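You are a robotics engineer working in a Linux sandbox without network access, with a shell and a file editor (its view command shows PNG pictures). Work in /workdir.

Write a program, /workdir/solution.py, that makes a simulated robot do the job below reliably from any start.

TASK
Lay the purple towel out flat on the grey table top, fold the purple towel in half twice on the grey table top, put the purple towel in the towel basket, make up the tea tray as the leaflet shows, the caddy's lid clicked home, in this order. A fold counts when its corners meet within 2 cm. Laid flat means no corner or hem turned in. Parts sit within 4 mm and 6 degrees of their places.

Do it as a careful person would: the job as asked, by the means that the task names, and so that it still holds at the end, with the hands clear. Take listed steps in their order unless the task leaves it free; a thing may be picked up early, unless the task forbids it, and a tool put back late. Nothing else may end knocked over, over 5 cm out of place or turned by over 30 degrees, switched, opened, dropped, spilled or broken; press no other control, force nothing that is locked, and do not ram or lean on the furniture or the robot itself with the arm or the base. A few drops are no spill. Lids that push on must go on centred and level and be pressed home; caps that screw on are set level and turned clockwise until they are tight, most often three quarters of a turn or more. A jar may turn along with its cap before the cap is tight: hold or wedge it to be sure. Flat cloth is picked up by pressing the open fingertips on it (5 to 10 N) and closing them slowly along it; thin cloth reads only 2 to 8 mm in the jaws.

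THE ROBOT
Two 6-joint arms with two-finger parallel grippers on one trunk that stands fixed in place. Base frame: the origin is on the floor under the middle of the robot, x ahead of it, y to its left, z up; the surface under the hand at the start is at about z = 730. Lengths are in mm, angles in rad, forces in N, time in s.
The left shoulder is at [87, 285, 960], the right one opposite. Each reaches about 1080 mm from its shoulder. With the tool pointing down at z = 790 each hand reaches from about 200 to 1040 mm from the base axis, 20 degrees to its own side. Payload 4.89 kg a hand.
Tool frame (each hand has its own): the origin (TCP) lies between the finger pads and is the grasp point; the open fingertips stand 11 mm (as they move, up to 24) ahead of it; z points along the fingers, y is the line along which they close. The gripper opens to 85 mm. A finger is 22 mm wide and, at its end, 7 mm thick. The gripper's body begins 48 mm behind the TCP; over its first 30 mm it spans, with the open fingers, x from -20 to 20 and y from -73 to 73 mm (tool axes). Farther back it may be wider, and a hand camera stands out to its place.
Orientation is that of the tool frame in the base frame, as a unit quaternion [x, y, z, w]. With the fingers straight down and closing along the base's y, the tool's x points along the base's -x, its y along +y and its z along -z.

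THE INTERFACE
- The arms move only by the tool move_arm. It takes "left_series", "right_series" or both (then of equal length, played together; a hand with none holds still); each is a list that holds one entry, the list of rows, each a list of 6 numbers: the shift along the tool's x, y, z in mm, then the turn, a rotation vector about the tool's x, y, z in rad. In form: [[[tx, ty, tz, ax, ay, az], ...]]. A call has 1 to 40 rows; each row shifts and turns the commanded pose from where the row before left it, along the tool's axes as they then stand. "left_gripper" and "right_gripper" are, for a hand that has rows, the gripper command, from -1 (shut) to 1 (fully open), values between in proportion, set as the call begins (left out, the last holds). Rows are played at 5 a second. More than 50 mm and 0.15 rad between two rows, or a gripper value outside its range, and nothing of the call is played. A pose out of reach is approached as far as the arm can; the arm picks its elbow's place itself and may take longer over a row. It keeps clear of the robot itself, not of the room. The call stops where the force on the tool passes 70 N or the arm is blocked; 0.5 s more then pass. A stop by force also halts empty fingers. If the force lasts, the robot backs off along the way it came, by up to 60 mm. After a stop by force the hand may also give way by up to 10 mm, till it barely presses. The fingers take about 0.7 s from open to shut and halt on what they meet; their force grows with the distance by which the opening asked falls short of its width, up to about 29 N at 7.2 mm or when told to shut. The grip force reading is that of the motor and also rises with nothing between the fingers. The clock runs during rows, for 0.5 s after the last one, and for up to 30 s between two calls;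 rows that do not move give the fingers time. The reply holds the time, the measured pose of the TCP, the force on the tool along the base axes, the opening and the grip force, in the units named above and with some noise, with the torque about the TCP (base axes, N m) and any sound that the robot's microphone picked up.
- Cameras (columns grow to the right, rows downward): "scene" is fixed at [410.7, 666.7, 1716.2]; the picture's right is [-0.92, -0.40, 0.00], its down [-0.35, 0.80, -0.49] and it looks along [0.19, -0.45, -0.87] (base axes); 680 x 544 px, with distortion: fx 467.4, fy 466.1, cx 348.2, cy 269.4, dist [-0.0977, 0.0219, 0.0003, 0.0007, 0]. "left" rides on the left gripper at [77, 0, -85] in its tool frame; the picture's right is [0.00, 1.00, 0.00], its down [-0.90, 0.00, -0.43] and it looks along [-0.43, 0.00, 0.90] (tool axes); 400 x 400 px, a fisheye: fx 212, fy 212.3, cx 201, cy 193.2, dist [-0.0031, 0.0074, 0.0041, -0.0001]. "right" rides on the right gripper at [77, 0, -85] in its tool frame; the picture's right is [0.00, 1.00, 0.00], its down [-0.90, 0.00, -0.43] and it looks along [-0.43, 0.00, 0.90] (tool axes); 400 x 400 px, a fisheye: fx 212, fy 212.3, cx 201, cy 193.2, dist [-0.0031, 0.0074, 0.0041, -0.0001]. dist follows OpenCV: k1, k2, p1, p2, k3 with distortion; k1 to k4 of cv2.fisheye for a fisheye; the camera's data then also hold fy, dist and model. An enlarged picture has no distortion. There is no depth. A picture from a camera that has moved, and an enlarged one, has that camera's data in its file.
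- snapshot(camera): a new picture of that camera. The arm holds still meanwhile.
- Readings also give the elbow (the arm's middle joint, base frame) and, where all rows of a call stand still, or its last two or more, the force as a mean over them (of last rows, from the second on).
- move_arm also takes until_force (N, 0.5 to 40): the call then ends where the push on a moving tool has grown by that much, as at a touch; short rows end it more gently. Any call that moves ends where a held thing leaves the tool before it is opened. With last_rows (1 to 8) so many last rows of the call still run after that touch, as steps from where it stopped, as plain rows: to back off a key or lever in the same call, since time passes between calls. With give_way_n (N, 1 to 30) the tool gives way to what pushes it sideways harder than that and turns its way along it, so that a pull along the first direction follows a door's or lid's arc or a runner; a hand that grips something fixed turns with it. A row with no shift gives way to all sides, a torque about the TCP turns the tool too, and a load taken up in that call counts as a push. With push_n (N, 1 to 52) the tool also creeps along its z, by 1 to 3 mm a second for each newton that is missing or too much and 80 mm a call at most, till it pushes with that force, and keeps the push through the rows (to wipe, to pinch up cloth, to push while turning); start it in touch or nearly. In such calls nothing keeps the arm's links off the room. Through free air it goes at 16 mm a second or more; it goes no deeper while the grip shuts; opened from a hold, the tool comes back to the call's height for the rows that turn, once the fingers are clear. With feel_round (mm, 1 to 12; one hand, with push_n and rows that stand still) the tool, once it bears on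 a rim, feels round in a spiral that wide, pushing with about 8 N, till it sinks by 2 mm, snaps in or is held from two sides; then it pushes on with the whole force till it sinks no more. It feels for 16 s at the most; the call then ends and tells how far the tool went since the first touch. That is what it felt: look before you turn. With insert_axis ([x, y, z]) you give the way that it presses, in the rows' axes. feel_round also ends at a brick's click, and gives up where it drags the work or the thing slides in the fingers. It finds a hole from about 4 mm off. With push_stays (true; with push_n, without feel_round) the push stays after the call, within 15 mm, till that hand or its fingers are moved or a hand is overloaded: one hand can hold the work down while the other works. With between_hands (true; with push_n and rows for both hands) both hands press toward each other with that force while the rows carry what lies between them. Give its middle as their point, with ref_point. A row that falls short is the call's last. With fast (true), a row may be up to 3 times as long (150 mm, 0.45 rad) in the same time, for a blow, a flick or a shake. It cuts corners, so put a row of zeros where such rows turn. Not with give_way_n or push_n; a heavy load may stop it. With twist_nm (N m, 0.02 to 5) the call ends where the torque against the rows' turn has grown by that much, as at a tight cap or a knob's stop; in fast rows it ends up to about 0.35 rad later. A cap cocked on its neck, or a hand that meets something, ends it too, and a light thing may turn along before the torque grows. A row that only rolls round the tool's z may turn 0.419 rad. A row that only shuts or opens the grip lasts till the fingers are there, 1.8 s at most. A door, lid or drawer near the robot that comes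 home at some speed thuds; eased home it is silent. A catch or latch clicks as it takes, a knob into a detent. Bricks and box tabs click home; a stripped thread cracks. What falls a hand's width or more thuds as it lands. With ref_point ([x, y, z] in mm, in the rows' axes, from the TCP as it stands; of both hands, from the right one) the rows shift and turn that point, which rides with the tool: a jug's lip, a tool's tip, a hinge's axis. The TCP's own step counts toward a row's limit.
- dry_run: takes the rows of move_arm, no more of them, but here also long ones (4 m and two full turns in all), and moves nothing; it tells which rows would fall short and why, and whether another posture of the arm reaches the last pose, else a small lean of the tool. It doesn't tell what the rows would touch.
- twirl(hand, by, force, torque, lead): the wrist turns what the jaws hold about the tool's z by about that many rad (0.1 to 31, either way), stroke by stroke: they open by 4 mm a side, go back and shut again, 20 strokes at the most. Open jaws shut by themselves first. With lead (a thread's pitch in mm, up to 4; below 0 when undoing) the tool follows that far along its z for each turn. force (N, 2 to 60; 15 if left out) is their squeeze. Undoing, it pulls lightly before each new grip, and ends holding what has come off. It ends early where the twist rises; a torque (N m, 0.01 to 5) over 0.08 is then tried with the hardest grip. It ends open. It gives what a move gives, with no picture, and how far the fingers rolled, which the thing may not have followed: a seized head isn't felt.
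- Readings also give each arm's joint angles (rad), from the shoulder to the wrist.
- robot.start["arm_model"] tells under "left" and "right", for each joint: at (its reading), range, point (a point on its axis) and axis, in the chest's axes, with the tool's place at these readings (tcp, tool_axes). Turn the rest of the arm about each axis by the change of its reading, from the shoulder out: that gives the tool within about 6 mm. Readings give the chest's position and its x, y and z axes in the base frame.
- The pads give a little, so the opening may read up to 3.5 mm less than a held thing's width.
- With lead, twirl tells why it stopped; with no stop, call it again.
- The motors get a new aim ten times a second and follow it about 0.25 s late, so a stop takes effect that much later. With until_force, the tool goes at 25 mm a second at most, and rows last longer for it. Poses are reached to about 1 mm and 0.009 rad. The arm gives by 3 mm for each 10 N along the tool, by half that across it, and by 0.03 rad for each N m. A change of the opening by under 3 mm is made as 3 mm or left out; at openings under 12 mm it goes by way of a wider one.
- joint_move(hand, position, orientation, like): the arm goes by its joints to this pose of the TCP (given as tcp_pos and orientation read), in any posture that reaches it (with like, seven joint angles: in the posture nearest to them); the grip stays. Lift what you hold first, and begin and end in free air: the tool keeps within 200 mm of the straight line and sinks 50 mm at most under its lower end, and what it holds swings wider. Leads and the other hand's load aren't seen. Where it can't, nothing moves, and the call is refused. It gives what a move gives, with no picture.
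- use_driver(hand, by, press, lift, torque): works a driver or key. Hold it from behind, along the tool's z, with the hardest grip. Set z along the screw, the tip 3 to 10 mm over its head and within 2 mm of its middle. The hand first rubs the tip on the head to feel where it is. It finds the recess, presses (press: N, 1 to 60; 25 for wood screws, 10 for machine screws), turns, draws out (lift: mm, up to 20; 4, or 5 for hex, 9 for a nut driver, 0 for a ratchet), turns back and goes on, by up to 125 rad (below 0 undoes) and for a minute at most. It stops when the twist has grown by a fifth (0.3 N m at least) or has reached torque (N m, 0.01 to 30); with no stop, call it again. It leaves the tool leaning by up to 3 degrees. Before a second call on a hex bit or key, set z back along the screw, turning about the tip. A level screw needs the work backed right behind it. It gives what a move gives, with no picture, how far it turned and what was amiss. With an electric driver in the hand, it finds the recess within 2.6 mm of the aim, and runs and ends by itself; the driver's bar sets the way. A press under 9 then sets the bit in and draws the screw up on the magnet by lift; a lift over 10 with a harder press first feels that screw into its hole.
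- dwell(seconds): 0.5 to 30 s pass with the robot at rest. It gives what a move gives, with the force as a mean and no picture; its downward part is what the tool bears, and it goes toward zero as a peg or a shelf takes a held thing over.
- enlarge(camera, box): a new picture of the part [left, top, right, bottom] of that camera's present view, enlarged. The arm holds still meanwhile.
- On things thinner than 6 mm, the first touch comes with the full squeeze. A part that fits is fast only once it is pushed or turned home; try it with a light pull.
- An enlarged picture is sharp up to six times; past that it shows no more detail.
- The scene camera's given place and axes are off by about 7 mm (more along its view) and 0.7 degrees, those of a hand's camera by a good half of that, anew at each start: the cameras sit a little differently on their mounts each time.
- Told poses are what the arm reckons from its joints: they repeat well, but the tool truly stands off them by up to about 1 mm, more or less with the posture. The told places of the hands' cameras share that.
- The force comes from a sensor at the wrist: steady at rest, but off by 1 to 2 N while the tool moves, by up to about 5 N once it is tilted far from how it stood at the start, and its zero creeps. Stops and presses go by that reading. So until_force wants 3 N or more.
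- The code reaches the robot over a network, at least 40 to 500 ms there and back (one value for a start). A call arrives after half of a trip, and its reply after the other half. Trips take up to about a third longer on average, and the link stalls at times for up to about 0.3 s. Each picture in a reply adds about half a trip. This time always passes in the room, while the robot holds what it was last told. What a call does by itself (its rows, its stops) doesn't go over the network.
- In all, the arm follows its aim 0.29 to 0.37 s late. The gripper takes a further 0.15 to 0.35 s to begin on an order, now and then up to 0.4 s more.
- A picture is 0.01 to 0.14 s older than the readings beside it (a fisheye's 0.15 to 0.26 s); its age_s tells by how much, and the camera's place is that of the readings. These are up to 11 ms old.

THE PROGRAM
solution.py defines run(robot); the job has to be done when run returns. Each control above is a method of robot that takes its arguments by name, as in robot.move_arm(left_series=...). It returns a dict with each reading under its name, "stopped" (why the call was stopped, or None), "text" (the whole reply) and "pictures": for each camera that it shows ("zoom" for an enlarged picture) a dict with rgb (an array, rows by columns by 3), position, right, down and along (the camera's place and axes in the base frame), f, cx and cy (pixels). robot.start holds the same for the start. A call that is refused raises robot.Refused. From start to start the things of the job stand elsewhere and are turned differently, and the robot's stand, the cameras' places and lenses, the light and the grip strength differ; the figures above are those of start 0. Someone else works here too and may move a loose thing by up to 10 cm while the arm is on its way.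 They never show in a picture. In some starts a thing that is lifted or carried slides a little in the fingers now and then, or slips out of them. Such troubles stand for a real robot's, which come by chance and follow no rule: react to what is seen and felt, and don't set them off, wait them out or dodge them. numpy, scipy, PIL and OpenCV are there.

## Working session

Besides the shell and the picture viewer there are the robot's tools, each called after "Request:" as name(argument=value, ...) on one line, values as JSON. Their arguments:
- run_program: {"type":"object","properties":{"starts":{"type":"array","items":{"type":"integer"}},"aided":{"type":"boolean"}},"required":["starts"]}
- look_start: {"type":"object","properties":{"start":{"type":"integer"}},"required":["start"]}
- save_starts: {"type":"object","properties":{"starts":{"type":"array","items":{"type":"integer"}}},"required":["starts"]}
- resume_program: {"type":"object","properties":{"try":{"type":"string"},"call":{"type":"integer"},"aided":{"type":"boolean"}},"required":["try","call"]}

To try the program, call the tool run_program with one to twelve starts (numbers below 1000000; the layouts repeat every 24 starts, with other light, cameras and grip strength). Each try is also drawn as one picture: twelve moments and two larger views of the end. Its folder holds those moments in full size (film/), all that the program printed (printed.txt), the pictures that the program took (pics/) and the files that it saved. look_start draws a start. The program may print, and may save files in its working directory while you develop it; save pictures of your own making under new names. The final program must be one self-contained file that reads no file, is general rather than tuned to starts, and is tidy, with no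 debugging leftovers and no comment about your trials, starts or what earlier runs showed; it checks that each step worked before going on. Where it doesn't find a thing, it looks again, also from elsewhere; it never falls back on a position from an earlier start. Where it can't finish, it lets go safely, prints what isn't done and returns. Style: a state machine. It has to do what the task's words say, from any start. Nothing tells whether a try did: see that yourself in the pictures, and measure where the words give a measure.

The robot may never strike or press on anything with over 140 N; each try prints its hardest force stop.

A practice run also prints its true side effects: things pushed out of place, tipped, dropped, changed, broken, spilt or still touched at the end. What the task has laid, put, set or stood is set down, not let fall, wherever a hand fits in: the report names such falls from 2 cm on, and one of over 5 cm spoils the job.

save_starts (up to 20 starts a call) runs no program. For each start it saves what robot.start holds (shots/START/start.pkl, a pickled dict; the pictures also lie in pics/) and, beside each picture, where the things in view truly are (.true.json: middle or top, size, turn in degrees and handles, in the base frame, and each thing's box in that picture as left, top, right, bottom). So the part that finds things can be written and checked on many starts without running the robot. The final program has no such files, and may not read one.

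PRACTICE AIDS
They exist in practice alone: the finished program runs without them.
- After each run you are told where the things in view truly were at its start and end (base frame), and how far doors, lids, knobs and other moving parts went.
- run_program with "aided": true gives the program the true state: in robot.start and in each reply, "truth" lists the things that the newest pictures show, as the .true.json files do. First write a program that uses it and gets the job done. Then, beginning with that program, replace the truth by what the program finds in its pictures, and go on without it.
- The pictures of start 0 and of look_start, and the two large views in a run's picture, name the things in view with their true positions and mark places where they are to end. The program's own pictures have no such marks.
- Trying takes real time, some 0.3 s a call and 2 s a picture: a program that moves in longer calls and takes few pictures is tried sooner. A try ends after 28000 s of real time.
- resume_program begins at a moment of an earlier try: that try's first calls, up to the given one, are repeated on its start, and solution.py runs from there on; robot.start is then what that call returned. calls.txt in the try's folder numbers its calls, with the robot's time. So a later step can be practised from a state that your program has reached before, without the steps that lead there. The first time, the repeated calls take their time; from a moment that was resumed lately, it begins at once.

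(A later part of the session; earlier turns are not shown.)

```bash
cd /workdir; cat src/f_towel.py
```

```text
# --------------------------------------------------------------------- towel

@dataclass
class Tip:
    """A point that stands out of the towel's outline, and how much of a hem runs up to it from both sides."""

    point: np.ndarray
    outward: np.ndarray
    sharpness: float
    hemmed: float

    def is_corner(self):
        return bool(self.hemmed > 0.65 and self.sharpness > 0.3)


def hem_marks(view, outline):
    """For each point of the outline, whether the white line that follows the towel's hems lies just inside."""
    tangents = np.roll(outline, -5, 0) - np.roll(outline, 5, 0)
    inward = turned(tangents, 90) * np.sign(cv2.contourArea(outline.astype(np.float32), True))
    inward /= np.linalg.norm(inward, axis=1, keepdims=True) + 1e-9
    points = outline[:, None] + inward[:, None] * np.arange(1, 19)[:, None]
    light = cv2.blur(view.sample(view.tones[..., 1], at_height(points, TABLE_Z + 5)), (1, 3))
    return (light[:, 4:-5] - np.maximum(light[:, :-9], light[:, 9:])).max(1) > 0.08


def heap_tips(view, outline):
    """The outline's points that stand out most."""
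    low = outline.min(0) - 70
    mask = np.zeros((outline.max(0) - low + 70).astype(int)[::-1], np.float32)
    cv2.fillPoly(mask, [np.round(outline - low).astype(np.int32)], 1.0)

    def cloth_round(radius):
        offsets = ring(0, radius, 0, 150)[:, :2]
        x, y = np.moveaxis(np.round(outline[:, None] + offsets - low).astype(int), -1, 0)
        return mask[y, x], offsets

    near, offsets = cloth_round(30)
    sharpness = 1 - near.mean(1) - cloth_round(65)[0].mean(1)
    marks, tips = hem_marks(view, outline), []
    for index in np.argsort(-sharpness):
        if sharpness[index] > 0.1 and all(distance(outline[index], tip.point) > 45 for tip in tips):
            hemmed = min(marks.take(index + way * np.arange(10, 40), mode="wrap").mean() for way in (1, -1))
            tips.append(Tip(outline[index], -unit(near[index] @ offsets), sharpness[index], hemmed))
    return tips[:6]


def rectangle_corners(outline, slack):
    """The corners of a four-sided outline, from near left round by near right; None if one is missing."""
    centre, _, angle = cv2.minAreaRect(outline.astype(np.float32))
    angle = wrap(angle, 90)
    corners = []
    for signs in np.array([(-1, 1), (-1, -1), (1, -1), (1, 1)]):
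        points = turned(outline - centre, -angle) * signs
        inward = points[points.sum(1).argmax()] - points
        hems = [points[(np.abs(inward[:, axis]) < slack) & (np.abs(inward[:, 1 - axis] - 22) < 14), axis]
                for axis in (0, 1)]
        if min(map(len, hems)) < 10:
            return None
        corners.append(centre + turned([np.median(hem) for hem in hems] * signs, angle))
    return np.array(corners)


def face(view, corners, z, size):
    """The lightness inside a rectangle, as a picture of a size."""
    u, v = np.meshgrid(*[np.linspace(0.06, 0.94, count) for count in size])
    points = np.stack([(1 - u) * (1 - v), u * (1 - v), u * v, (1 - u) * v], -1) @ corners
    return cv2.GaussianBlur(view.sample(view.tones[..., 1], at_height(points, TABLE_Z + z)), (0, 0), 1.3)


def disorder(view, corners, z):
    """How much of the pattern inside a rectangle runs askew, in its worst quarter."""
    along, across = np.gradient(face(view, corners, z, (96, 96)))
    tensor = cv2.GaussianBlur(np.dstack([along * across, along ** 2 + across ** 2]), (0, 0), 2)
    tensor[..., 0] = 2 * np.abs(tensor[..., 0])
    quarters = cv2.resize(tensor, (2, 2), interpolation=cv2.INTER_AREA)
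    return float((quarters[..., 0] / quarters[..., 1]).max())


def seam(view, corners, z):
    """How dark a line runs through the once folded towel, as under a hem that is turned back."""
    plain = cv2.morphologyEx(face(view, corners, z, (280, 134)), cv2.MORPH_OPEN, np.ones((11, 11)))
    return float(np.percentile(cv2.morphologyEx(plain, cv2.MORPH_BLACKHAT, np.ones((15, 15)))[14:-14, 6:-6], 98))


def side_lengths(corners):
    """The lengths of the near, right, far and left side."""
    return np.linalg.norm(corners - np.roll(corners, -1, 0), axis=1)


def corner_axes(corners):
    """The directions away from the robot and to the left, along a rectangle's sides."""
    left = unit(corners[0] - corners[1] + corners[3] - corners[2]
                + turned(corners[3] - corners[0] + corners[2] - corners[1], 90))
    return turned(left, -90), left


class Towel:
    """Spreads, folds and stows the towel."""

    NEAR_HEM = 34.0
    HANDS_APART = 248.0
    PAD_BEARING = 10.0
    # By the number of folds: the height of the edges, and the limits of the width, the depth and the disorder.
    FORMS = [(5, (302, 332), (302, 332), 0.32), (10, (300, 338), (145, 164), 0.32), (14, (145, 180), (145, 174), 0.36)]

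    def __init__(self, rig, world):
        self.rig, self.world = rig, world
        self.zone = self.view = None
        self.holders = []
        self.folds = 0
        self.spreads = 0
        self.by_hem = False
        self.pinches = []
        self.inset = 26.0
        self.loose_corner = None

    def middle(self):
        return (self.world.towel.min(0) + self.world.towel.max(0)) / 2

    def look(self, centre):
        """Take the towel's outline from a picture that shows all of it."""
        rig, world = self.rig, self.world
        for radius, height in ((225, 430), (260, 490), (260, 490)):
            view = rig.look(rig.nearer(centre), centre, radius, height)
            outline, whole = towel_outline(view, centre, TABLE_Z + self.FORMS[self.folds][0], world.tray)
            if outline is None:
                break
            world.towel = outline
            if whole:
                KEEP(view, outline)
                self.view = view
                return
            centre = self.middle()
        raise Trouble("the towel is not where it was")

    def corners(self):
        return rectangle_corners(self.world.towel, 22 if self.folds else 12)

    def tidy(self, corners):
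        """Whether the towel lies as it should after its folds, with nothing turned in."""
        outline = self.world.towel
        z, widths, depths, most_disorder = self.FORMS[self.folds]
        sides = side_lengths(corners)
        NOTE("tidy?", self.folds, corners.round().tolist(), sides, depth_inside(outline, corners),
             area(outline) / area(corners), disorder(self.view, corners, z))
        if self.in_basket():
            widths = depths = (140, 186)
        return (all(low < length < high for length, (low, high) in zip(sides, (widths, depths) * 2))
                and depth_inside(outline, corners).min() > -13 - 3 * self.folds
                and area(outline) > 0.94 * area(corners)
                and disorder(self.view, corners, z) < most_disorder
                and (self.folds != 1 or seam(self.view, corners, z) < 0.12))

    def overhang(self):
        """How far the towel stands out over the basket's rim."""
        basket = self.world.basket
        return box_gap(self.world.towel, basket, basket[3], BASKET_HALF).max()

    def in_basket(self):
        return self.overhang() < 15

    def approach(self, poses, width, start, push):
        """Come down on the cloth with open fingers until they press on it."""
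        rig = self.rig
        rig.travel({side: shifted(pose, UP * 70) for side, pose in poses.items()}, grip=width)
        rig.move({side: [shifted(pose, UP * start)] for side, pose in poses.items()}, speed=120)
        rig.grip(poses, width, wait=3 + int(start / 3), push_n=push)
        self.holders = sorted({*self.holders, *poses})

    def pinch_hems(self, hems, width, inset, thickness, push=8):
        """Pinch all layers at (point, outward, yaw): the outer finger slides on the table, the inner one stays on top."""
        rig = self.rig

        def pose(side, opening):
            point, outward, yaw = hems[side]
            middle = point - outward * (inset - max(opening, 8) / 2)
            for tilt in np.linspace(np.arcsin(min(max(0.35, thickness / 23), thickness / (opening + 7))), 0, 20):
                tip = at_height(middle, TABLE_Z + (opening / 2 + 7) * np.sin(tilt))
                tilted = tip_pose(tip, opening, wrap(yaw), 0, -np.degrees(tilt) * (heading(yaw + 90) @ outward))
                if rig.arms[side].reaches(tilted):
                    break
            return tilted

        self.approach({side: pose(side, width) for side in hems}, width, 4, push)
        widths = width * np.array([1, 0.66, 0.38, 0] if width < 50 else [1, 0.72, 0.5, 0.3, 0])
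        for before, after in zip(widths, widths[1:]):
            steps = {side: (pose(side, after) - pose(side, before)) * [1, 1, 0, 1, 1, 1] for side in hems}
            self.brush({side: [rig.pose(side) + step] for side, step in steps.items()}, grip=after, wait=1,
                       speed=1.7 * max(2, *(np.linalg.norm(step[:2]) for step in steps.values())), push_n=push)
        self.tighten(hems, push)

    def tighten(self, sides, push):
        """Soft cloth can halt the fingers before they squeeze; easing them and shutting again cures that."""
        for _ in range(2):
            weak = [side for side in sides if self.rig.squeeze(side) < 8]
            if weak:
                self.rig.grip(weak, 3.4, wait=5, push_n=push)
                self.rig.grip(weak, 0, wait=2, push_n=push)
                NOTE("tightened", [(self.rig.width(side), self.rig.squeeze(side)) for side in weak])

    def check_hold(self):
        if any(self.rig.width(side) < 1.5 for side in self.holders):
            raise Slip("the towel is not between the fingers")

    def brush(self, paths, **options):
        """Move open fingers on or off the cloth, which can feel to the hand like a slip."""
        try:
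            self.rig.move(paths, **options)
        except Slip:
            self.rig.move(paths, **options)

    def lift_off(self, paths, **options):
        self.holders = []
        self.brush(paths, speed=120, **options)

    def let_go(self, rise=80, opening=30):
        """Open the fingers and draw them up out of the cloth, along their faces."""
        rig = self.rig
        poses = {side: rig.pose(side) for side in self.holders}
        rig.grip(poses, max(opening, *map(rig.width, poses)))
        clear = {side: shifted(pose, -40 * tool_axes([*pose[:4], 0, pose[5]])[:, 2]) for side, pose in poses.items()}
        self.lift_off({side: [clear[side], with_height(clear[side], pose[2] + rise)] for side, pose in poses.items()})

    def lay_down(self):
        """After trouble, put a towel that is still held on the folding place."""
        rig = self.rig
        self.holders = [side for side in self.holders if rig.width(side) > 1.5]
        if not self.holders:
            return
        if max(rig.pose(side)[2] for side in self.holders) > 900:
            rig.rest(*set(SIDES) - set(self.holders))
            self.lay_out((self.HANDS_APART - 30) * (len(self.holders) - 1))
        else:
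            rig.move({side: [with_height(rig.pose(side), min(rig.pose(side)[2], TABLE_Z + 70))]
                      for side in self.holders}, speed=100)
            self.let_go()

    def can_pinch(self, side, point, yaw):
        pose = tip_pose(at_height(point, TABLE_Z + 6), 46, wrap(yaw))
        return (self.rig.arms[side].reaches(pose) and abs(pose[3]) < 175 and point[0] > self.world.front + 12
                and self.world.clearance(self.world.discs(without="towel"), pose, 46) > 3)

    def side_by_side(self, left, right):
        """Whether the hands can work at two points at once, each clear of the other's forearm."""
        bases = [self.rig.arms[side].base for side in SIDES]
        return (unit(left[:2] - right[:2])[1] > -0.35
                and min(segment_gap(right, bases[0], left), segment_gap(left, bases[1], right)) > 140)

    def uses(self, side, point):
        return sum(hand == side and distance(point, used) < 25 for hand, used in self.pinches)

    def hem_grips(self, tips):
        """Where both hands can pinch a hem that lies free from corner to corner, if there is one."""
        outline, choices = self.world.towel, []
        for a, b in permutations([tip.point for tip in tips if tip.is_corner()], 2):
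            across = unit(a - b)
            outward = turned(across, 90) * np.sign((a - outline.mean(0)) @ turned(across, 90))
            hems = {side: (min(outline, key=lambda point: distance(point, corner - across * SIGN[side] * 20 + outward * 5)),
                           outward, bearing(across) - 90 - 90 * SIGN[side]) for side, corner in zip(SIDES, (a, b))}
            if (290 < distance(a, b) < 328 and np.abs(depth_inside(outline, np.linspace(a, b, 12))).max() < 30
                    and self.side_by_side(a, b)
                    and all(self.can_pinch(side, point - outward * 14, yaw) for side, (point, _, yaw) in hems.items())):
                choices.append((across[1] - 0.3 * outward[0], hems))
        return max(choices, key=lambda choice: choice[0], default=(0, None))[1]

    def options(self, tips, side, inset):
        """The tips that a hand can pinch, each with its pose and its merit, which wanes with every use."""
        for tip in tips:
            point, yaw = tip.point - tip.outward * inset, wrap(bearing(tip.outward) - 90 * SIGN[side])
            if self.can_pinch(side, point, yaw):
                yield (tip, tip_pose(at_height(point, TABLE_Z + 6), 46, yaw),
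                       tip.sharpness + 0.3 * tip.hemmed * bool(self.spreads) - 0.2 * self.uses(side, point))

    def pair_grips(self, tips):
        """Poses for both hands on the tips that most likely are neighbouring corners, if there are such."""
        pairs = []
        for (a, left, left_merit), (b, right, right_merit) in product(*(self.options(tips, side, self.inset)
                                                                        for side in SIDES)):
            across = unit(left[:2] - right[:2])
            # Unless the bulk lies on the robot's side of the pair, laying it out turns the held hem over.
            overturns = (self.world.towel.mean(0) - right[:2]) @ turned(across, 90) < -25
            if self.spreads:
                likely = self.side_by_side(left, right) and distance(a.point, b.point) < 385
            else:
                likely = left[1] - right[1] > 130 and distance(left, right) < TOWEL_SIDE - 15
            merit = left_merit + right_merit + distance(left, right) / 1500 + 0.4 * (across[1] - overturns)
            if likely and merit > 0.6:
                pairs.append((merit, {"left": left, "right": right}))
        return max(pairs, key=lambda pair: pair[0], default=(0, None))[1]

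    def single_grip(self, tips, inset):
        """A pose for one hand on the likeliest corner. Laid out by that, the towel shows the next corner."""
        best = self.loose_corner if self.folds == 2 else (0, self.middle()[1])
        singles = [(merit + 0.4 * tip.is_corner() - distance(tip.point, best) / 1500 - abs(pose[3]) / 2000, {side: pose})
                   for side in SIDES for tip, pose, merit in self.options(tips, side, inset)]
        if not singles:
            raise Trouble("no corner of the towel can be reached")
        return max(singles, key=lambda single: single[0])[1]

    def lead(self, stations, apart, **options):
        """Lead the holding hands side by side through stations (x, y, z, how far they turn toward each other)."""
        return self.rig.move({side: [np.array([x, y + SIGN[side] * apart / 2, z, -SIGN[side] * splay, 0, 0])
                                     for x, y, z, splay in stations] for side in self.holders}, **options)

    def pinch_tips(self, grips):
        """Gather the cloth between upright fingers at the poses."""
        rig = self.rig
        poses = list(grips.values())
        # Hands that are far apart close in on each other, so as not to stretch the cloth between them.
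        give = unit(at_height(poses[-1] - poses[0], 0.0)) * 0.35 * (distance(poses[0], poses[-1]) > 255)
        self.approach(grips, 46, 16, 7)
        for before, after in ((46, 25), (25, 12), (12, 0)):
            self.brush({side: [shifted(rig.pose(side), sign * give * (before - after))]
                        for side, sign in zip(grips, (1, -1))}, speed=12, grip=after, wait=2, push_n=7)
        self.tighten(grips, 7)

    def holds_firmly(self):
        """Try the hold with a short lift; a poor hold is let go again."""
        rig = self.rig
        low = {side: [shifted(rig.pose(side), UP * 3)] for side in self.holders}
        self.brush({side: [shifted(rig.pose(side), UP * 40)] for side in low}, speed=80, wait=2)
        NOTE("pinched", [(rig.width(side), rig.squeeze(side)) for side in low])
        if all(rig.width(side) > (2.5 if rig.squeeze(side) > 20 else 3.3) and rig.squeeze(side) > 7 for side in low):
            return True
        rig.move(low, speed=80)
        self.let_go()
        return False

    def spread(self):
        """Lift the towel by a free hem, two corners or one, and lay it out. Gives where it lies then."""
        rig, tips = self.rig, heap_tips(self.view, self.world.towel)
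        doubled = self.folds or self.by_hem and area(self.world.towel) < 0.62 * TOWEL_SIDE ** 2
        hems = not doubled and self.hem_grips(tips)
        self.by_hem = False
        if hems:
            NOTE("hem grips", {side: (point, yaw) for side, (point, _, yaw) in hems.items()})
            self.pinch_hems(hems, 40, 34, 4)
        else:
            # Farther in from the tip, the fingers take only the uppermost of several layers.
            grips = not doubled and self.pair_grips(tips) or self.single_grip(tips, 48 if doubled else self.inset)
            NOTE("grips", {side: pose[:4] for side, pose in grips.items()})
            self.pinches += grips.items()
            rig.rest(*set(SIDES) - set(grips))
            self.pinch_tips(grips)
        self.folds, self.inset = 0, 34.0
        if not self.holds_firmly():
            return self.middle()
        self.spreads, self.inset, self.by_hem = self.spreads + 1, 26.0, bool(hems)
        poses = [rig.pose(side) for side in self.holders]
        x, y = np.mean(poses, 0)[:2]
        above = (np.clip(x - 40, self.world.front + 80, 720), y, 1120 if len(poses) == 2 else 1230, 90 * self.by_hem)
        apart = min(distance(poses[0], poses[-1]) - 5 * self.by_hem, 272 if hems else self.HANDS_APART)
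        self.lead([above], apart, speed=140)
        if len(poses) == 2 and not hems:
            taut = self.lead([above], self.HANDS_APART, until_force=5)
            apart = distance(rig.pose("left"), rig.pose("right")) - 10 * taut
        self.check_hold()
        self.lay_out(apart)
        return self.zone

    def lay_out(self, apart):
        """Lay the hanging towel on the folding place. Two hands draw it over the table's front edge, which smooths it."""
        front, y = self.world.front, self.zone[1]
        high = max(self.rig.pose(side)[2] for side in self.holders)
        if len(self.holders) == 2:
            far = front + self.NEAR_HEM + (280 if self.by_hem else 271)
            first, second, last = (90, 90, 90) if self.by_hem else (0, 22, 45)
            self.lead([(front - 40, y, high, first), (front - 40, y, 950, first)], apart, speed=200, wait=2)
            self.lead([(front + 62, y, 860, first), (front + 162, y, 800, second),
                       (far - 20 * self.by_hem, y, 775, last), (far, y, 761, last)], apart, speed=125)
        else:
            # A single corner is drawn slantwise across the place, turned otherwise each time.
            splay = (45, 90, 0, 135)[self.spreads % 4]
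            self.lead([(front + 45, y + 125, high, splay)], 0, speed=200, wait=2)
            self.lead([(front + 45 + 250 * share, y + 125 - 255 * share, z, splay)
                       for share, z in ((0.15, 1090), (0.45, 900), (0.8, 795), (1, 775), (1, 761))], 0, speed=125)
        self.smooth_corners()
        self.let_go()

    def smooth_corners(self):
        """Open the fingers so that the inner ones hold the cloth down and the outer ones stroke the corners flat."""
        rig = self.rig
        outward = {side: at_height(heading(rig.pose(side)[3] + 90 * SIGN[side]), 0.0) for side in self.holders}
        for before, after in ((6, 22), (22, 46)):
            rig.move({side: [shifted(rig.pose(side), outward[side] * (after - before) / 2)] for side in outward},
                     grip=after, wait=1, speed=(after - before) * 0.85)

    def flip(self, flips, rise, tilt, lift):
        """Lead the pinched hems over in an arc; if one slips, back again. Flips are (start, end, yaw, lean) by hand.

        The hands land with their fingers trailing, so that the hem between them falls forward.
        """
        rig = self.rig
        arcs = {side: [tip_pose(at_height(start + (end - start) * (1 - np.cos(angle)) / 2,
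                                          TABLE_Z + 12 + rise * angle / np.pi + 100 * np.sin(angle)), 0, yaw, lean,
                                tilt * angle / np.pi * np.sign(heading(yaw + 90) @ (start - end)))
                       for angle in np.linspace(0, np.pi, 12)]
                for side, (start, end, yaw, lean) in flips.items()}
        self.check_hold()
        try:
            FLIP_SLIP(self, arcs)
            rig.move({side: arc[1:] for side, arc in arcs.items()})
            self.check_hold()
        except Slip:
            reached = np.argmin([distance(pose, rig.pose("left")) for pose in arcs["left"]])
            rig.move({side: arc[reached::-1] for side, arc in arcs.items()})
            self.let_go(lift)
            raise
        self.folds += 1
        self.let_go(lift, 24)

    def fold_first(self, corners):
        """Both hands bring the far corners onto the near ones; they stop short by what unrolls from the fingers.

        The upper layer goes a little to the left, as it will be the inner one of the second fold.
        """
        away, left = corner_axes(corners)
        aside = TUNE("s1", 7) + corners.T @ [1, 1, -1, -1] @ left / 2
        hems, flips = {}, {}
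        for side, far, near, short in (("left", 3, 0, TUNE("f1l", 45)), ("right", 2, 1, TUNE("f1r", 44))):
            hem, yaw = corners[far] - left * SIGN[side] * 20, bearing(away) - 90 * SIGN[side]
            goal = hem + away * ((corners[near] - hem) @ away + short) + left * aside
            hems[side], flips[side] = (hem, away, yaw), (hem - away * 30, goal, yaw, 0)
        self.pinch_hems(hems, 40, 34, 4)
        self.flip(flips, rise=9, tilt=35, lift=80)

    def fold_second(self, corners):
        """Both hands, one behind the other, bring the right end of the strip onto the left one."""
        away, left = corner_axes(corners)
        hems, flips = {}, {}
        for side, start, end, inward, lean in (("right", 1, 0, 25, 25), ("left", 2, 3, -22, 0)):
            hem, yaw = corners[start] + away * inward, bearing(away)
            goal = corners[end] + away * (inward + TUNE("x2", 8)) - left * TUNE("f2", 51)
            hems[side], flips[side] = (hem, -left, yaw), (hem + left * 32, goal, yaw, lean)
        self.rig.rest("left")
        self.pinch_hems({"right": hems["right"]}, 44, 36, 8)
        start, _, yaw, lean = flips["right"]
        self.rig.go("right", tip_pose(at_height(start, TABLE_Z + 12), 0, yaw, lean))
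        self.pinch_hems({"left": hems["left"]}, 44, 36, 8)
        self.flip(flips, rise=18, tilt=30, lift=50)
        self.loose_corner = corners[0]
        # The right hand is under the left forearm and leaves sideways.
        self.rig.move({"left": [shifted(self.rig.pose("left"), UP * 70)],
                       "right": [shifted(self.rig.pose("right"), (0, -220, 10))]})

    def open_corner(self, corners):
        """The folded towel's corner at which its four corners meet, and the direction from there to its middle."""
        corner = min(corners, key=lambda each: distance(each, self.loose_corner))
        return corner, unit(corners.mean(0) - corner)

    def turn_pad(self, corners):
        """Slide the folded towel round under open fingertips until its open corner points at the robot."""
        rig = self.rig
        corner, inward = self.open_corner(corners)
        turn, goal = wrap(self.PAD_BEARING - bearing(inward)), self.zone + [-10, -55]
        for side, half_turn in product(SIDES[::-1], (0, 180)):
            start = tip_pose(at_height(corners.mean(0), TABLE_Z + 5), 74, bearing(inward) + half_turn)
            way = np.linspace(start, [*goal, start[2], start[3] + turn, 0, 0], 4)
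            if all(map(rig.arms[side].reaches, way)):
                break
        else:
            raise Trouble("the folded towel cannot be reached")
        rig.make_way(side, *way)
        rig.travel({side: shifted(start, UP * 35)}, grip=74)
        rig.go(side, start, until_force=4)
        rig.go(side, *[with_height(pose, rig.pose(side)[2]) for pose in way[1:]], speed=50, push_n=6, wait=1)
        self.loose_corner = goal - heading(self.PAD_BEARING) * distance(corner, start)
        self.lift_off({side: [shifted(rig.pose(side), UP * 60)]}, grip=FULL_OPEN)
        return goal

    def landing(self):
        """The path on which the right hand lays the hanging towel along one of the basket's diagonals."""
        basket, arm = self.world.basket, self.rig.arms["right"]
        stations = ((150, 252), (150, 165), (118, 116), (76, 73), (38, 42), (0, 22))
        paths = []
        for direction in wrap(basket[3] + 45 + 90 * np.arange(4)):
            path = [tip_pose(at_height(basket[:2] + heading(direction) * (ahead - 58), TABLE_Z + height),
                             12, direction - 90, 0, 25) for ahead, height in stations]
            short = max(distance(pose, arm.within(pose)) for pose in path)
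            if short < 60 and all(arm.reaches(arm.within(pose), 0) for pose in path):
                paths.append((3 * short + abs(direction - self.PAD_BEARING), path))
        if not paths:
            raise Trouble("the basket cannot be reached")
        return min(paths, key=lambda path: path[0])[1]

    def stow(self, corners):
        """Lift the folded towel by its four corners and lay it into the basket."""
        rig, side, path = self.rig, "right", self.landing()
        corner, inward = self.open_corner(corners)
        rig.rest(OTHER[side])
        self.pinch_hems({side: (corner, -inward, bearing(inward) - 90)}, 76, 62, 12, 16)
        self.check_hold()
        rig.go(side, *[tip_pose(at_height(corner + inward * ahead, TABLE_Z + height), 12, bearing(inward) - 90, 0, roll)
                       for ahead, height, roll in ((65, 28, 30), (72, 68, 25), (90, 138, 25), (100, 248, 25))],
               speed=100, wait=3)
        self.check_hold()
        rig.go(side, path[0], speed=130, wait=3)
        self.check_hold()
        rig.go(side, *path[1:], speed=80, wait=1)
        self.loose_corner = rig.pose(side)[:2]
        rig.grip([side], 30)
        clear = backed_off(rig.pose(side), 55)
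        self.lift_off({side: [clear, shifted(clear, UP * 60)]})
```

```bash
cd /workdir; cat src/g_job.py; cat final.py; cat mk.sh; cat res.sh; cat tmp/judge.py
```

```text
# ----------------------------------------------------------------------- job

class Job:
    """The state machine: each state does one step, checks it and names the next state."""

    MOST_VISITS = {"survey": 16, "make_room": 40, "spread": 30, "turn_pad": 6, "assemble": 45, "recover": 30}

    def __init__(self, robot):
        self.rig, self.world = Rig(robot), World()
        self.surveyor = Surveyor(self.rig, self.world)
        self.planner = Planner(self.rig, self.world)
        self.mover = Mover(self.rig, self.world)
        self.towel = Towel(self.rig, self.world)
        self.failures = (Trouble, robot.Refused, ArithmeticError, LookupError, ValueError, cv2.error)
        self.corners = None
        self.tray_home = None
        self.stowed = False
        self.visits = Counter()

    def run(self, state="survey"):
        while state:
            self.visits[state] += 1
            if self.visits[state] > self.MOST_VISITS.get(state, 60):
                print(f"Giving up: too many tries at '{state}'.")
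                break
            STATE(self, state)
            try:
                state = getattr(self, state)()
            except Replan as reason:
                print(f"Planning anew: {reason}.")
            except self.failures as reason:
                print(f"Trouble in '{state}': {reason}.")
                NOTE("TROUBLE", state, reason, TRACE(reason))
                state = "recover"
        self.finish()

    # States

    def survey(self):
        missing = self.surveyor.survey()
        NOTE("missing", missing)
        if self.stowed:
            return "return_tray"
        if "towel" in missing:
            raise Trouble("the towel was not found")
        return "make_room"

    def make_room(self):
        """Clear the folding place, one part at a time, and slide the tray aside if need be."""
        world, towel = self.world, self.towel
        towel.look(towel.middle())
        towel.zone, shift = self.choose_folding_place()
        NOTE("zone", towel.zone, shift)
        hand = towel.landing()[-1]

        def gap(points):
            return np.min([box_gap(points, towel.zone, 0, np.full(2, TOWEL_SIDE / 2)) - 48,
                           -depth_inside(world.towel, points[:, :2]) - 35, self.tray_lane(points, shift),
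                           segment_gap(points, hand, backed_off(hand, 150)) - 50], 0)

        self.clear(gap)
        if shift:
            self.surveyor.measure_tray()
            if self.tray_home is None:
                self.tray_home = world.tray
            self.mover.slide_tray(shift)
            self.surveyor.measure_tray()
        return self.judge_towel(towel.middle())

    def judge_towel(self, centre):
        """Look at the towel and name the state that it needs next."""
        self.towel.look(centre)
        self.corners = self.towel.corners()
        tidy = self.corners is not None and self.towel.tidy(self.corners)
        if forced := JUDGED(self, tidy):
            return forced
        if not tidy:
            return "spread"
        if self.towel.in_basket():
            self.stowed = True
            return "return_tray"
        if not (self.towel.folds or self.towel.by_hem) and self.visits["smooth"] < 3:
            return "smooth"
        if self.towel.folds < 2:
            return ("fold_first", "fold_second")[self.towel.folds]
        inward = self.towel.open_corner(self.corners)[1]
        return "stow" if abs(bearing(inward) - Towel.PAD_BEARING) < 20 else "turn_pad"

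    def spread(self):
        return self.judge_towel(self.towel.spread())

    def smooth(self):
        """Pinched corners stay curled; laying the towel out once more, by a hem, takes that out."""
        return self.spread()

    def fold_first(self):
        self.towel.fold_first(self.corners)
        return self.judge_towel(self.corners.T @ [3, 3, 1, 1] / 8)

    def fold_second(self):
        self.towel.fold_second(self.corners)
        return self.judge_towel(self.corners.T @ [3, 1, 1, 3] / 8)

    def turn_pad(self):
        return self.judge_towel(self.towel.turn_pad(self.corners))

    def stow(self):
        self.world.basket = self.surveyor.measure("basket", self.world.basket)
        self.towel.stow(self.corners)
        return self.judge_towel(self.world.basket[:2])

    def return_tray(self):
        world = self.world
        self.surveyor.measure_tray()
        if self.tray_home is not None:
            shift = self.tray_home[1] - world.tray[1]
            if abs(shift) > 12:
                self.clear(lambda points: self.tray_lane(points, shift))
                self.mover.slide_tray(shift)
                return "return_tray"
            self.tray_home = None
        return "assemble"

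    def assemble(self):
        """Make one move toward the leaflet's next step."""
        world, planner = self.world, self.planner
        step = next((step for step in LEAFLET if not world.seated(step)), None)
        if step is None:
            return "inspect"
        seat = world.seat(step)
        parts = sorted((part for part in world.loose_parts() if upright(part.kind) == step.kind),
                       key=lambda part: distance(part.place, seat))
        if not parts:
            raise Trouble(f"the {step.kind} was not found")
        self.clear(lambda points: box_gap(points, world.tray, world.tray[3], TRAY_HALF - 12))
        move = first(planner.to_seat(part, seat) for part in parts)
        if move and move.part.kind in LYING:
            NOTE("stand up", move.part.kind, move.part.place, move.side, move.grasp.at(move.part.place))
            self.mover.stand_up(move)
            return "assemble"
        if move:
            NOTE("seat", move.part.kind, move.part.place, move.side, move.grasp.at(move.part.place), move.target)
            self.mover.seat(move, step)
            move.part.step = step
            self.surveyor.measure_tray()
            self.surveyor.check_seat(move.part)
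            return "assemble"
        move = first(planner.to_spot(part, seat=seat) for part in parts) or first(map(planner.away_from, parts))
        if move is None:
            raise Trouble(f"the {step.kind} cannot be reached")
        NOTE("relay", move.part.kind, move.part.place, move.side, move.grasp.at(move.part.place), move.target)
        self.mover.park(move)
        return "assemble"

    def inspect(self):
        """A last look at the finished tray."""
        if not all(map(self.world.seated, LEAFLET)):
            return "assemble"
        self.surveyor.measure_tray()
        for part in self.world.top_parts():
            self.surveyor.check_seat(part)
        return None

    def recover(self):
        """Put down whatever is held and take the hands out, so that the table can be read anew."""
        for step in (self.towel.lay_down, self.mover.put_back, self.rig.withdraw):
            try:
                step()
            except self.failures as reason:
                print(f"Trouble while recovering: {reason}.")
        self.towel.holders, self.mover.holding = [], None
        return "survey"

    def finish(self):
        self.recover()
        try:
            self.rig.rest(*SIDES)
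        except self.failures as reason:
            print(f"The hands did not reach their rest: {reason}.")
        undone = ["the towel"] * (not self.stowed) + [step.kind for step in LEAFLET if not self.world.seated(step)]
        print("Not done: " + ", ".join(undone) + "." if undone else "The job is done.")

    # Helpers

    def choose_folding_place(self):
        """Where the towel will lie flat, and how far the tray has to make room for it."""
        world, half = self.world, np.full(2, TOWEL_SIDE / 2)
        x = world.front + Towel.NEAR_HEM + half[0]
        tray, basket = wall_discs(world.tray, TRAY_HALF, 20), wall_discs(world.basket, BASKET_HALF, 28)
        away = np.sign(world.tray[1] - world.basket[1])
        choices = []
        for shift, y in product(away * np.arange(0, 200, 10), np.arange(world.right + 200, world.left - 200, 5)):
            zone = np.array([x, y])
            spare = min(box_gap(tray[:, :2] + [0, shift], zone, 0, half).min() - 22,
                        box_gap(basket, zone, 0, half).min() - 42)
            if spare > -12 and all(self.rig.arms[side].reaches(np.array([x + half[0], y + sign * half[1], 760, 0, 0, 0]))
                                  for side, sign in zip(SIDES, (1, -1))):
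                crowd = sum(box_gap(part.place, zone, 0, half) < 78 for part in world.loose_parts())
                choices.append((100 * (shift != 0) + abs(shift) + 12 * crowd - 3 * min(spare, 12) - 10 * min(spare, 0), y, shift))
        if not choices:
            raise Trouble("there is no room to spread the towel")
        _, y, shift = min(choices)
        return np.array([x, y]), shift

    def tray_lane(self, points, shift):
        """How far points are from what the tray and the hand need to slide by a shift."""
        tray = self.world.tray
        if not shift:
            return anywhere(points)
        gaps = [box_gap(points, tray[:2] + [0, shift * share], tray[3], TRAY_HALF) - 12 for share in (0.5, 1)]
        hand = tray[:2] + [0, shift + np.sign(shift) * 120]
        return np.min([*gaps, np.linalg.norm(points[:, :2] - hand, axis=1) - 60], 0)

    def clear(self, gap):
        """Park the loose parts that reach into a region, given by the distance from it."""
        for _ in range(len(LEAFLET) + 1):
            in_the_way = [part for part in self.world.loose_parts() if (gap(part.discs()) < part.discs()[:, 2]).any()]
            if not in_the_way:
                return
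            in_the_way.sort(key=lambda part: -part.place[1])
            move = first(plan(part, lambda points: gap(points) - 8)
                         for plan in (self.planner.to_spot, self.planner.away_from) for part in in_the_way)
            if move is None:
                break
            NOTE("park", move.part.kind, move.part.place, move.side, move.grasp.at(move.part.place), move.target)
            self.mover.park(move)
        raise Trouble(f"the {in_the_way[0].kind} cannot be moved out of the way")


def run(robot):
    Job(robot).run()
"""build the hook-free solution from src"""
import ast,glob,re,sys
files=sorted(glob.glob('/workdir/src/[a-z]*_*.py'),key=lambda f:f.split('/')[-1].split('_')[0])
s=''.join(open(f).read().rstrip('\n')+'\n\n\n' for f in files).rstrip('\n')+'\n'
HOOKS={'NOTE','KEEP','KEEP_PART','KEEP_FAIL','STATE','FLIP_SLIP'}
drop=set()
for n in ast.walk(ast.parse(s)):
    if isinstance(n,ast.Expr) and isinstance(n.value,ast.Call) and getattr(n.value.func,'id','') in HOOKS \
       or isinstance(n,ast.If) and 'JUDGED' in ast.unparse(n.test):
        drop|=set(range(n.lineno,n.end_lineno+1))
s=''.join(l for i,l in enumerate(s.splitlines(True),1) if i not in drop)
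s=re.sub(r'TUNE\("\w+", ([-\d.]+)\)',r'\1',s)
s=s.replace('    def run(self, state="survey"):\n','    def run(self):\n        state = "survey"\n')
assert not re.search(r'NOTE|KEEP|STATE|TRACE|JUDGED|FLIP_SLIP|TUNE|truth',s)
open(sys.argv[1] if sys.argv[1:] else '/workdir/solution.py','w').write(s)
#!/bin/bash
# dev build: core modules + dev + experiment
cd /workdir; cat $(ls src/[a-z]*_*.py | LC_ALL=C sort -t_ -k1,1) src/dev.py "$@" > solution.py; python3 -c "import solution"
#!/bin/bash
# res.sh RUN CALL exp.py : dev build with the saved state of that call embedded
cd /workdir; python3 - "$1" "$2" <<'PY' > tmp/state.py
import sys,pickle,base64
s=pickle.load(open('/workdir/shots/0/start.pkl','rb'))
print('SAVED=pickle.loads(__import__("base64").b64decode(%r))'%base64.b64encode(open(f'/workdir/runs/{sys.argv[1]}/state{sys.argv[2]}.pkl','rb').read()))
print('MODEL=pickle.loads(__import__("base64").b64decode(%r))'%base64.b64encode(pickle.dumps(s['arm_model'])))
print('CALL0=',sys.argv[2])
PY
./mk.sh tmp/state.py "${@:3}"
"""end states: start | towel corners | tray | teapot | strainer | lid | caddy | outer | cup | cup | sweet"""
import sys,numpy as np
sys.path.insert(0,'/workdir')
def turned(p,a): c,s=np.cos(np.radians(a)),np.sin(np.radians(a)); return np.array(p,float)@np.array([[c,s],[-s,c]])
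w=lambda a:(a+180)%360-180
for l in open(sys.argv[1]):
    if not l.strip(): continue
    f=[np.array(x.split(),float) for x in l.split('|')]
    n,k,tray,pot,st,lid,cad,out,c1,c2,sw=f; k=k.reshape(4,2)
    off=lambda p,s: np.linalg.norm(turned(p[:2]-tray[:2],-tray[2])-s)
    potc=pot[:2]-turned([-10,-21.5],pot[2])
    cups=min(max(off(a,(15,-50)),off(b,(80,-35))) for a,b in((c1,c2),(c2,c1)))
    print(int(n[0]),'towel %.0f'%max(np.linalg.norm(a-b) for a in k for b in k),'pot %.1f %+.0f'%(off(potc,(-45,22)),w(pot[2]-tray[2])),'strainer %.1f lid %.1f caddy %.1f outer %.1f cups %.1f sweet %.1f %+.0f'%(off(st,(-45,22)),off(lid,(-45,22)),off(cad,(66,42)),off(out,(66,42)),cups,off(sw,(-62,-60)),w(sw[2]-tray[2])))
```

```bash
cd /workdir; ls runs/073_start2402/pics | head -150 | tr '\n' ' '; echo; head -30 runs/073_start2402/calls.txt; ls runs/073_start2402; cat src/dev.py
```

```text
000_left.json 000_left.png 000_right.json 000_right.png 000_scene.json 000_scene.png 002_zoom.json 002_zoom.png 005_zoom.json 005_zoom.png 007_zoom.json 007_zoom.png 010_zoom.json 010_zoom.png 012_zoom.json 012_zoom.png 015_zoom.json 015_zoom.png 019_zoom.json 019_zoom.png 021_zoom.json 021_zoom.png 024_zoom.json 024_zoom.png 026_zoom.json 026_zoom.png 029_zoom.json 029_zoom.png 031_zoom.json 031_zoom.png 034_zoom.json 034_zoom.png 036_zoom.json 036_zoom.png 039_zoom.json 039_zoom.png 042_zoom.json 042_zoom.png 044_zoom.json 044_zoom.png 047_zoom.json 047_zoom.png 049_zoom.json 049_zoom.png 052_zoom.json 052_zoom.png 055_zoom.json 055_zoom.png 057_zoom.json 057_zoom.png 061_zoom.json 061_zoom.png 065_zoom.json 065_zoom.png 068_zoom.json 068_zoom.png 074_zoom.json 074_zoom.png 083_zoom.json 083_zoom.png 086_zoom.json 086_zoom.png 092_zoom.json 092_zoom.png 101_zoom.json 101_zoom.png 103_zoom.json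 103_zoom.png 109_zoom.json 109_zoom.png 118_zoom.json 118_zoom.png 140_zoom.json 140_zoom.png 161_zoom.json 161_zoom.png 175_zoom.json 175_zoom.png 193_zoom.json 193_zoom.png 212_zoom.json 212_zoom.png 232_zoom.json 232_zoom.png 252_zoom.json 252_zoom.png 271_zoom.json 271_zoom.png 290_zoom.json 290_zoom.png 310_zoom.json 310_zoom.png 329_zoom.json 329_zoom.png 349_zoom.json 349_zoom.png 364_zoom.json 364_zoom.png 385_zoom.json 385_zoom.png 391_zoom.json 391_zoom.png 393_zoom.json 393_zoom.png 408_zoom.json 408_zoom.png 410_zoom.json 410_zoom.png 412_zoom.json 412_zoom.png 414_zoom.json 414_zoom.png 416_zoom.json 416_zoom.png 419_zoom.json 419_zoom.png 421_zoom.json 421_zoom.png 423_zoom.json 423_zoom.png 425_zoom.json 425_zoom.png 428_zoom.json 428_zoom.png 430_zoom.json 430_zoom.png 432_zoom.json 432_zoom.png 434_zoom.json 434_zoom.png 436_zoom.json 436_zoom.png 438_zoom.json 438_zoom.png 441_zoom.json 441_zoom.png 443_zoom.json 443_zoom.png 445_zoom.json 445_zoom.png 450_zoom.json 450_zoom.png 460_zoom.json 460_zoom.png 461_zoom.json 461_zoom.png 463_zoom.json 463_zoom.png 465_zoom.json 465_zoom.png 
1 2.6 s move_arm
2 2.7 s enlarge
3 6.4 s move_arm
4 6.5 s enlarge
5 9.2 s move_arm
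6 9.3 s enlarge
7 12.2 s move_arm
8 12.3 s enlarge
9 15.4 s move_arm
10 15.5 s enlarge
11 18.4 s move_arm
12 18.5 s enlarge
13 21.7 s move_arm
14 24.5 s move_arm
15 24.6 s enlarge
16 27.3 s move_arm
17 27.5 s enlarge
18 30.5 s move_arm
19 30.6 s enlarge
20 33.5 s move_arm
21 33.7 s enlarge
22 36.7 s move_arm
23 36.8 s enlarge
24 39.7 s move_arm
25 39.8 s enlarge
26 48.4 s move_arm
27 48.5 s enlarge
28 52.9 s move_arm
29 53.0 s enlarge
30 56.6 s move_arm
calls.txt
film
film.png
pics
printed.txt
solution.py
# ======================= DEV ONLY =======================
import json, os, pickle, time, sys
def start_no():
    try: return int(os.getcwd().split('start')[-1])
    except Exception: return 0
LOG=open('log.txt','a') if 'runs' in os.getcwd() else sys.stdout
def log(*a):
    np.set_printoptions(precision=1,suppress=True,linewidth=200)
    print(*a,file=LOG,flush=True)
class Spy:
    """wraps robot: logs calls, keeps truth"""
    def __init__(s,robot):
        s.robot=robot; s.start=robot.start; s.Refused=robot.Refused; s.truth={}; s.n=s.n0=0; s.note(robot.start); s.t0=time.time()
    def note(s,r):
        L=r.get('truth') or []
        for n in {t['name'] for t in L}:
            new=[t for t in L if t['name']==n]
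            if n=='celadon cup' and len(new)==1 and n in s.truth:
                old=sorted(s.truth[n],key=lambda t:distance(t['centre'],new[0]['centre']))
                if len(old)==2: new=new+old[1:]
                elif distance(old[0]['centre'],new[0]['centre'])>50: new=new+old
            s.truth[n]=new
    def __getattr__(s,name):
        f=getattr(s.robot,name)
        def g(**k):
            r=f(**k); s.n+=1; s.note(r); s.last=r
            if name=='move_arm':
                for h in SIDES:
                    if h+'_series' in k:
                        p=pose_from(r[h+'_tcp_pos'],Rotation.from_quat(r[h+'_orientation']).as_matrix())
                        log(f"   #{s.n} {r['clock']} {h[0]} {np.round(p,1).tolist()} F{r[h+'_contact_force']} w{r[h+'_grip_width']} g{r[h+'_grip_force']} j{r[h+'_joint angles'][6]*57.3:.0f}",{a:b for a,b in k.items() if not a.endswith(('series','gripper'))} or '',(r['stopped'] or '')[:90],[l[:300] for l in r['text'].split('\n') if l.split(':')[0] not in r] or '')
            else: log(f'   #{s.n} {name} {k}')
            return r
        return g
def keep(name,view,**extra):
    with open(name+'.pkl','wb') as f: pickle.dump(dict(picture={k:v for k,v in view.picture.items() if k!='rgb'},png=cv2.imencode('.png',view.rgb)[1],**extra),f)
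def NOTE(*a): log('  *',*[round(float(x),2) if isinstance(x,(float,np.floating)) else x for x in a])
NAMES={'teapot':'clay teapot','strainer':'tea strainer','teapot lid':'clay teapot lid','caddy':'copper caddy','inner lid':'inner caddy lid','outer lid':'outer caddy lid','cup':'celadon cup','sweet':'wrapped sweet','tray':'lacquer tea tray','basket':'towel basket'}
def true_place(spy,kind,near):
    L=spy.truth.get(NAMES[upright(kind)])
    if not L: return None
    t=min(L,key=lambda t:distance(t['centre'],near)); c=np.array(t['centre'][:2],float)
    if kind=='teapot': c-=turned([-10,-21.5],t['yaw'])
    return np.array([*c,t['foot_top_z'][0],t['yaw'],t['tilt']])
KN=[0]
def KEEP(view,outline): KN[0]+=1; keep(f'towel{KN[0]}',view,outline=outline,grey=view.grey,position=view.position,axes=view.axes)
TUNES={}
def TUNE(k,v): return TUNES.get(k,v)
def towel_truth(spy,label):
    t=spy.truth['purple towel'][0]; k=np.array(t['own_corners']); log('TOWEL',label,k.astype(int).tolist(),t['lies_open'],t['top_z']); return k
def world_errors(spy,world):
    for kind,p in [('tray',world.tray),('basket',world.basket)]+[(q.kind,q.place) for q in world.parts]:
        t=true_place(spy,kind,p)
        if t is not None: log('  err',kind,p,t[:2]-p[:2],round(wrap(t[3]-p[3],90 if kind=='basket' else 360),1) if kind in('tray','basket','teapot','sweet') else '')
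def dump_state(job,name='state.pkl'):
    w=job.world; d={k:v for k,v in vars(w).items() if k!='parts'}
    d['parts']=[(p.kind,p.place,None if p.step is None else [i for i,s in enumerate(LEAFLET) if s is p.step][0]) for p in w.parts]
    pickle.dump((d,job.rig.mounts,job.rig.greys,job.towel.zone,job.tray_home,job.towel.folds,job.stowed,job.corners,[job.towel.loose_corner]),open(name,'wb'))
def load_state(job,state):
    d,job.rig.mounts,job.rig.greys,job.towel.zone,job.tray_home,job.towel.folds,job.stowed,job.corners=state[:8]; job.towel.loose_corner=state[8][0] if len(state)>8 and state[8] and state[8][0] is not None else np.zeros(2)
    vars(job.world).update(d); job.world.parts=[Part(k,np.array(p),None if i is None else LEAFLET[i]) for k,p,i in d['parts']]
    job.rig.arms['right'].right_limit=job.world.right+30; job.surveyor.calibrated=set(SIDES)

SPY=[None]
def spread_of(k): return max(distance(a,b) for a in k for b in k)
def STATE(job,state):
    spy=SPY[0]
    if spy.n-spy.n0>TUNE('calls',750): raise RuntimeError('dev call limit')
    log(f'=== {state} call {spy.n} real {time.time()-spy.t0:.0f}')
    if job.world.tray is not None:
        try: dump_state(job,f'state{spy.n}.pkl')
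        except Exception as e: log('dump',e)
def JUDGED(job,tidy):
    spy=SPY[0]
    if 'purple towel' in spy.truth:
        t=spy.truth['purple towel'][0]; k=np.array(t['own_corners'])
        log('TOWEL folds',job.towel.folds,'ok' if tidy else 'BAD','spread %.0f'%spread_of(k),k.astype(int).tolist(),t['lies_open'],t['top_z'])
    if tidy and job.towel.folds==TUNE('undo',-1):
        TUNES['undo']=-1; log('UNDO'); return 'spread'
    if tidy and not job.towel.folds and job.towel.spreads<TUNE('respread',0): return 'spread'
    if not tidy and TUNE('skip',0) and (job.towel.spreads>=TUNE('skip',0) or job.towel.overhang()<40):
        log('SKIP towel'); job.stowed=True; return 'return_tray'
def KEEP_PART(view,part,seat,found):
    KN[0]+=1; spy=SPY[0]; t=true_place(spy,part.kind,seat); tt=true_place(spy,'tray',seat)
    keep(f'part{KN[0]}',view,kind=part.kind,seat=seat,found=found,true=t,grey=view.grey,position=view.position,axes=view.axes)
    if t is not None and tt is not None:
        s=local_point(tt[:4],(*part.step.seat,0)); log('PART',part.kind,'true off',t[:2]-s[:2],'z',t[2],'yaw',round(wrap(t[3]-tt[3]),1),'tilt',t[4],'tray err',tt[:2]-SPY[1].world.tray[:2])
def resumed(robot):
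    spy=Spy(robot); spy.n=spy.n0=CALL0
    pics={h:spy.snapshot(camera=h)['pictures'][h] for h in SIDES}
    r=spy.move_arm(left_series=[[[0.]*6]],right_series=[[[0.]*6]])
    spy.start={**r,'pictures':pics,'arm_model':MODEL}
    job=Job(spy); SPY[:]=[spy,job]; load_state(job,SAVED); return spy,job
def dev_run(robot,at=None):
    import traceback
    if at: spy,job=resumed(robot)
    else: spy=Spy(robot); job=Job(spy); SPY[:]=[spy,job]
    job.MOST_VISITS={**job.MOST_VISITS,'survey':TUNE('surveys',5)}
    if TUNE('only','')=='tray': job.stowed=True
    if TUNE('only','')=='towel': job.return_tray=lambda: None
    try: job.run(*([at] if at else []))
    except Exception: log(traceback.format_exc()); print(traceback.format_exc())
    log('real',time.time()-spy.t0)
def KEEP_FAIL(view,kind,place):
    KN[0]+=1; keep(f'fail{KN[0]}',view,kind=kind,place=place,grey=view.grey,position=view.position,axes=view.axes); log('saved fail',KN[0])
def TRUE_OFF(kind,expected,pose):
    t=true_place(SPY[0],kind,expected)
    return '' if t is None else ('true',turned(t[:3]-expected[:3],-pose[3]),'tilt',t[4])

def shot(spy,side,name,target=None,radius=60):
    rig=SPY[1].rig
    v=rig.picture(side,np.array(target,float),radius); cv2.imwrite(name+'.png',np.ascontiguousarray(v.rgb[...,::-1])); return v
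def rel(spy,label):
    t=spy.truth['purple towel'][0]; k=np.array(t['own_corners'])
    log('CORNERS',label,'spread %.0f'%spread_of(k),k[0].astype(int).tolist(),(k[1:]-k[0]).astype(int).tolist(),t['lies_open'],t['top_z'],'mid',t['centre']); return k
def peek(spy,label):
    spy.snapshot(camera='scene'); return rel(spy,label)
def watch(side,target,az,dist,elev):
    rig=SPY[1].rig
    cam=np.array(target,float)-dist*np.array([*(heading(az)*np.cos(np.radians(elev))),-np.sin(np.radians(elev))])
    pose=np.array([*cam,az,90-elev-25.5,0]); pose=shifted(pose,-tool_axes(pose)@CAMERA_ON_TOOL)
    log('watch',pose,rig.arms[side].reaches(pose)); rig.travel({side:pose},grip=85,wait=3)
def TRACE(e):
    import traceback
    return '' if isinstance(e,Trouble) else 'UNEXPECTED '+traceback.format_exc()

def FLIP_SLIP(towel,arcs):
    if TUNE('slip_fold',0)==towel.folds+1:
        TUNES['slip_fold']=0; rig=towel.rig; log('FORCED SLIP')
        rig.move({s:a[1:TUNE('slip_at',6)] for s,a in arcs.items()}); s=TUNE('slip_side','right'); rig.grip([s],25); rig.grip([s],0); raise Slip('forced')
```

```bash
cd /workdir; cat > tmp/sheet.py <<'E'
import sys,cv2,numpy as np,glob
def sheet(run,calls,out,n=5,s=320):
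    ims=[]
    for c in calls:
        im=cv2.resize(cv2.imread(f'{run}/pics/{c:03d}_zoom.png'),(s,s)); cv2.putText(im,str(c),(4,20),0,.7,(0,255,255),2); ims.append(im)
    while len(ims)%n: ims.append(np.zeros_like(ims[0]))
    cv2.imwrite(out,np.vstack([np.hstack(ims[i:i+n]) for i in range(0,len(ims),n)]))
if __name__=='__main__': sheet(sys.argv[1],list(map(int,sys.argv[2].split(','))),sys.argv[3])
E
python3 tmp/sheet.py runs/073_start2402 118,140,161,175,193,212,232,252,271,290,310,329,349,364,385,391,393,408,410,412 tmp/s2402.png
```

```text
(no output)
```

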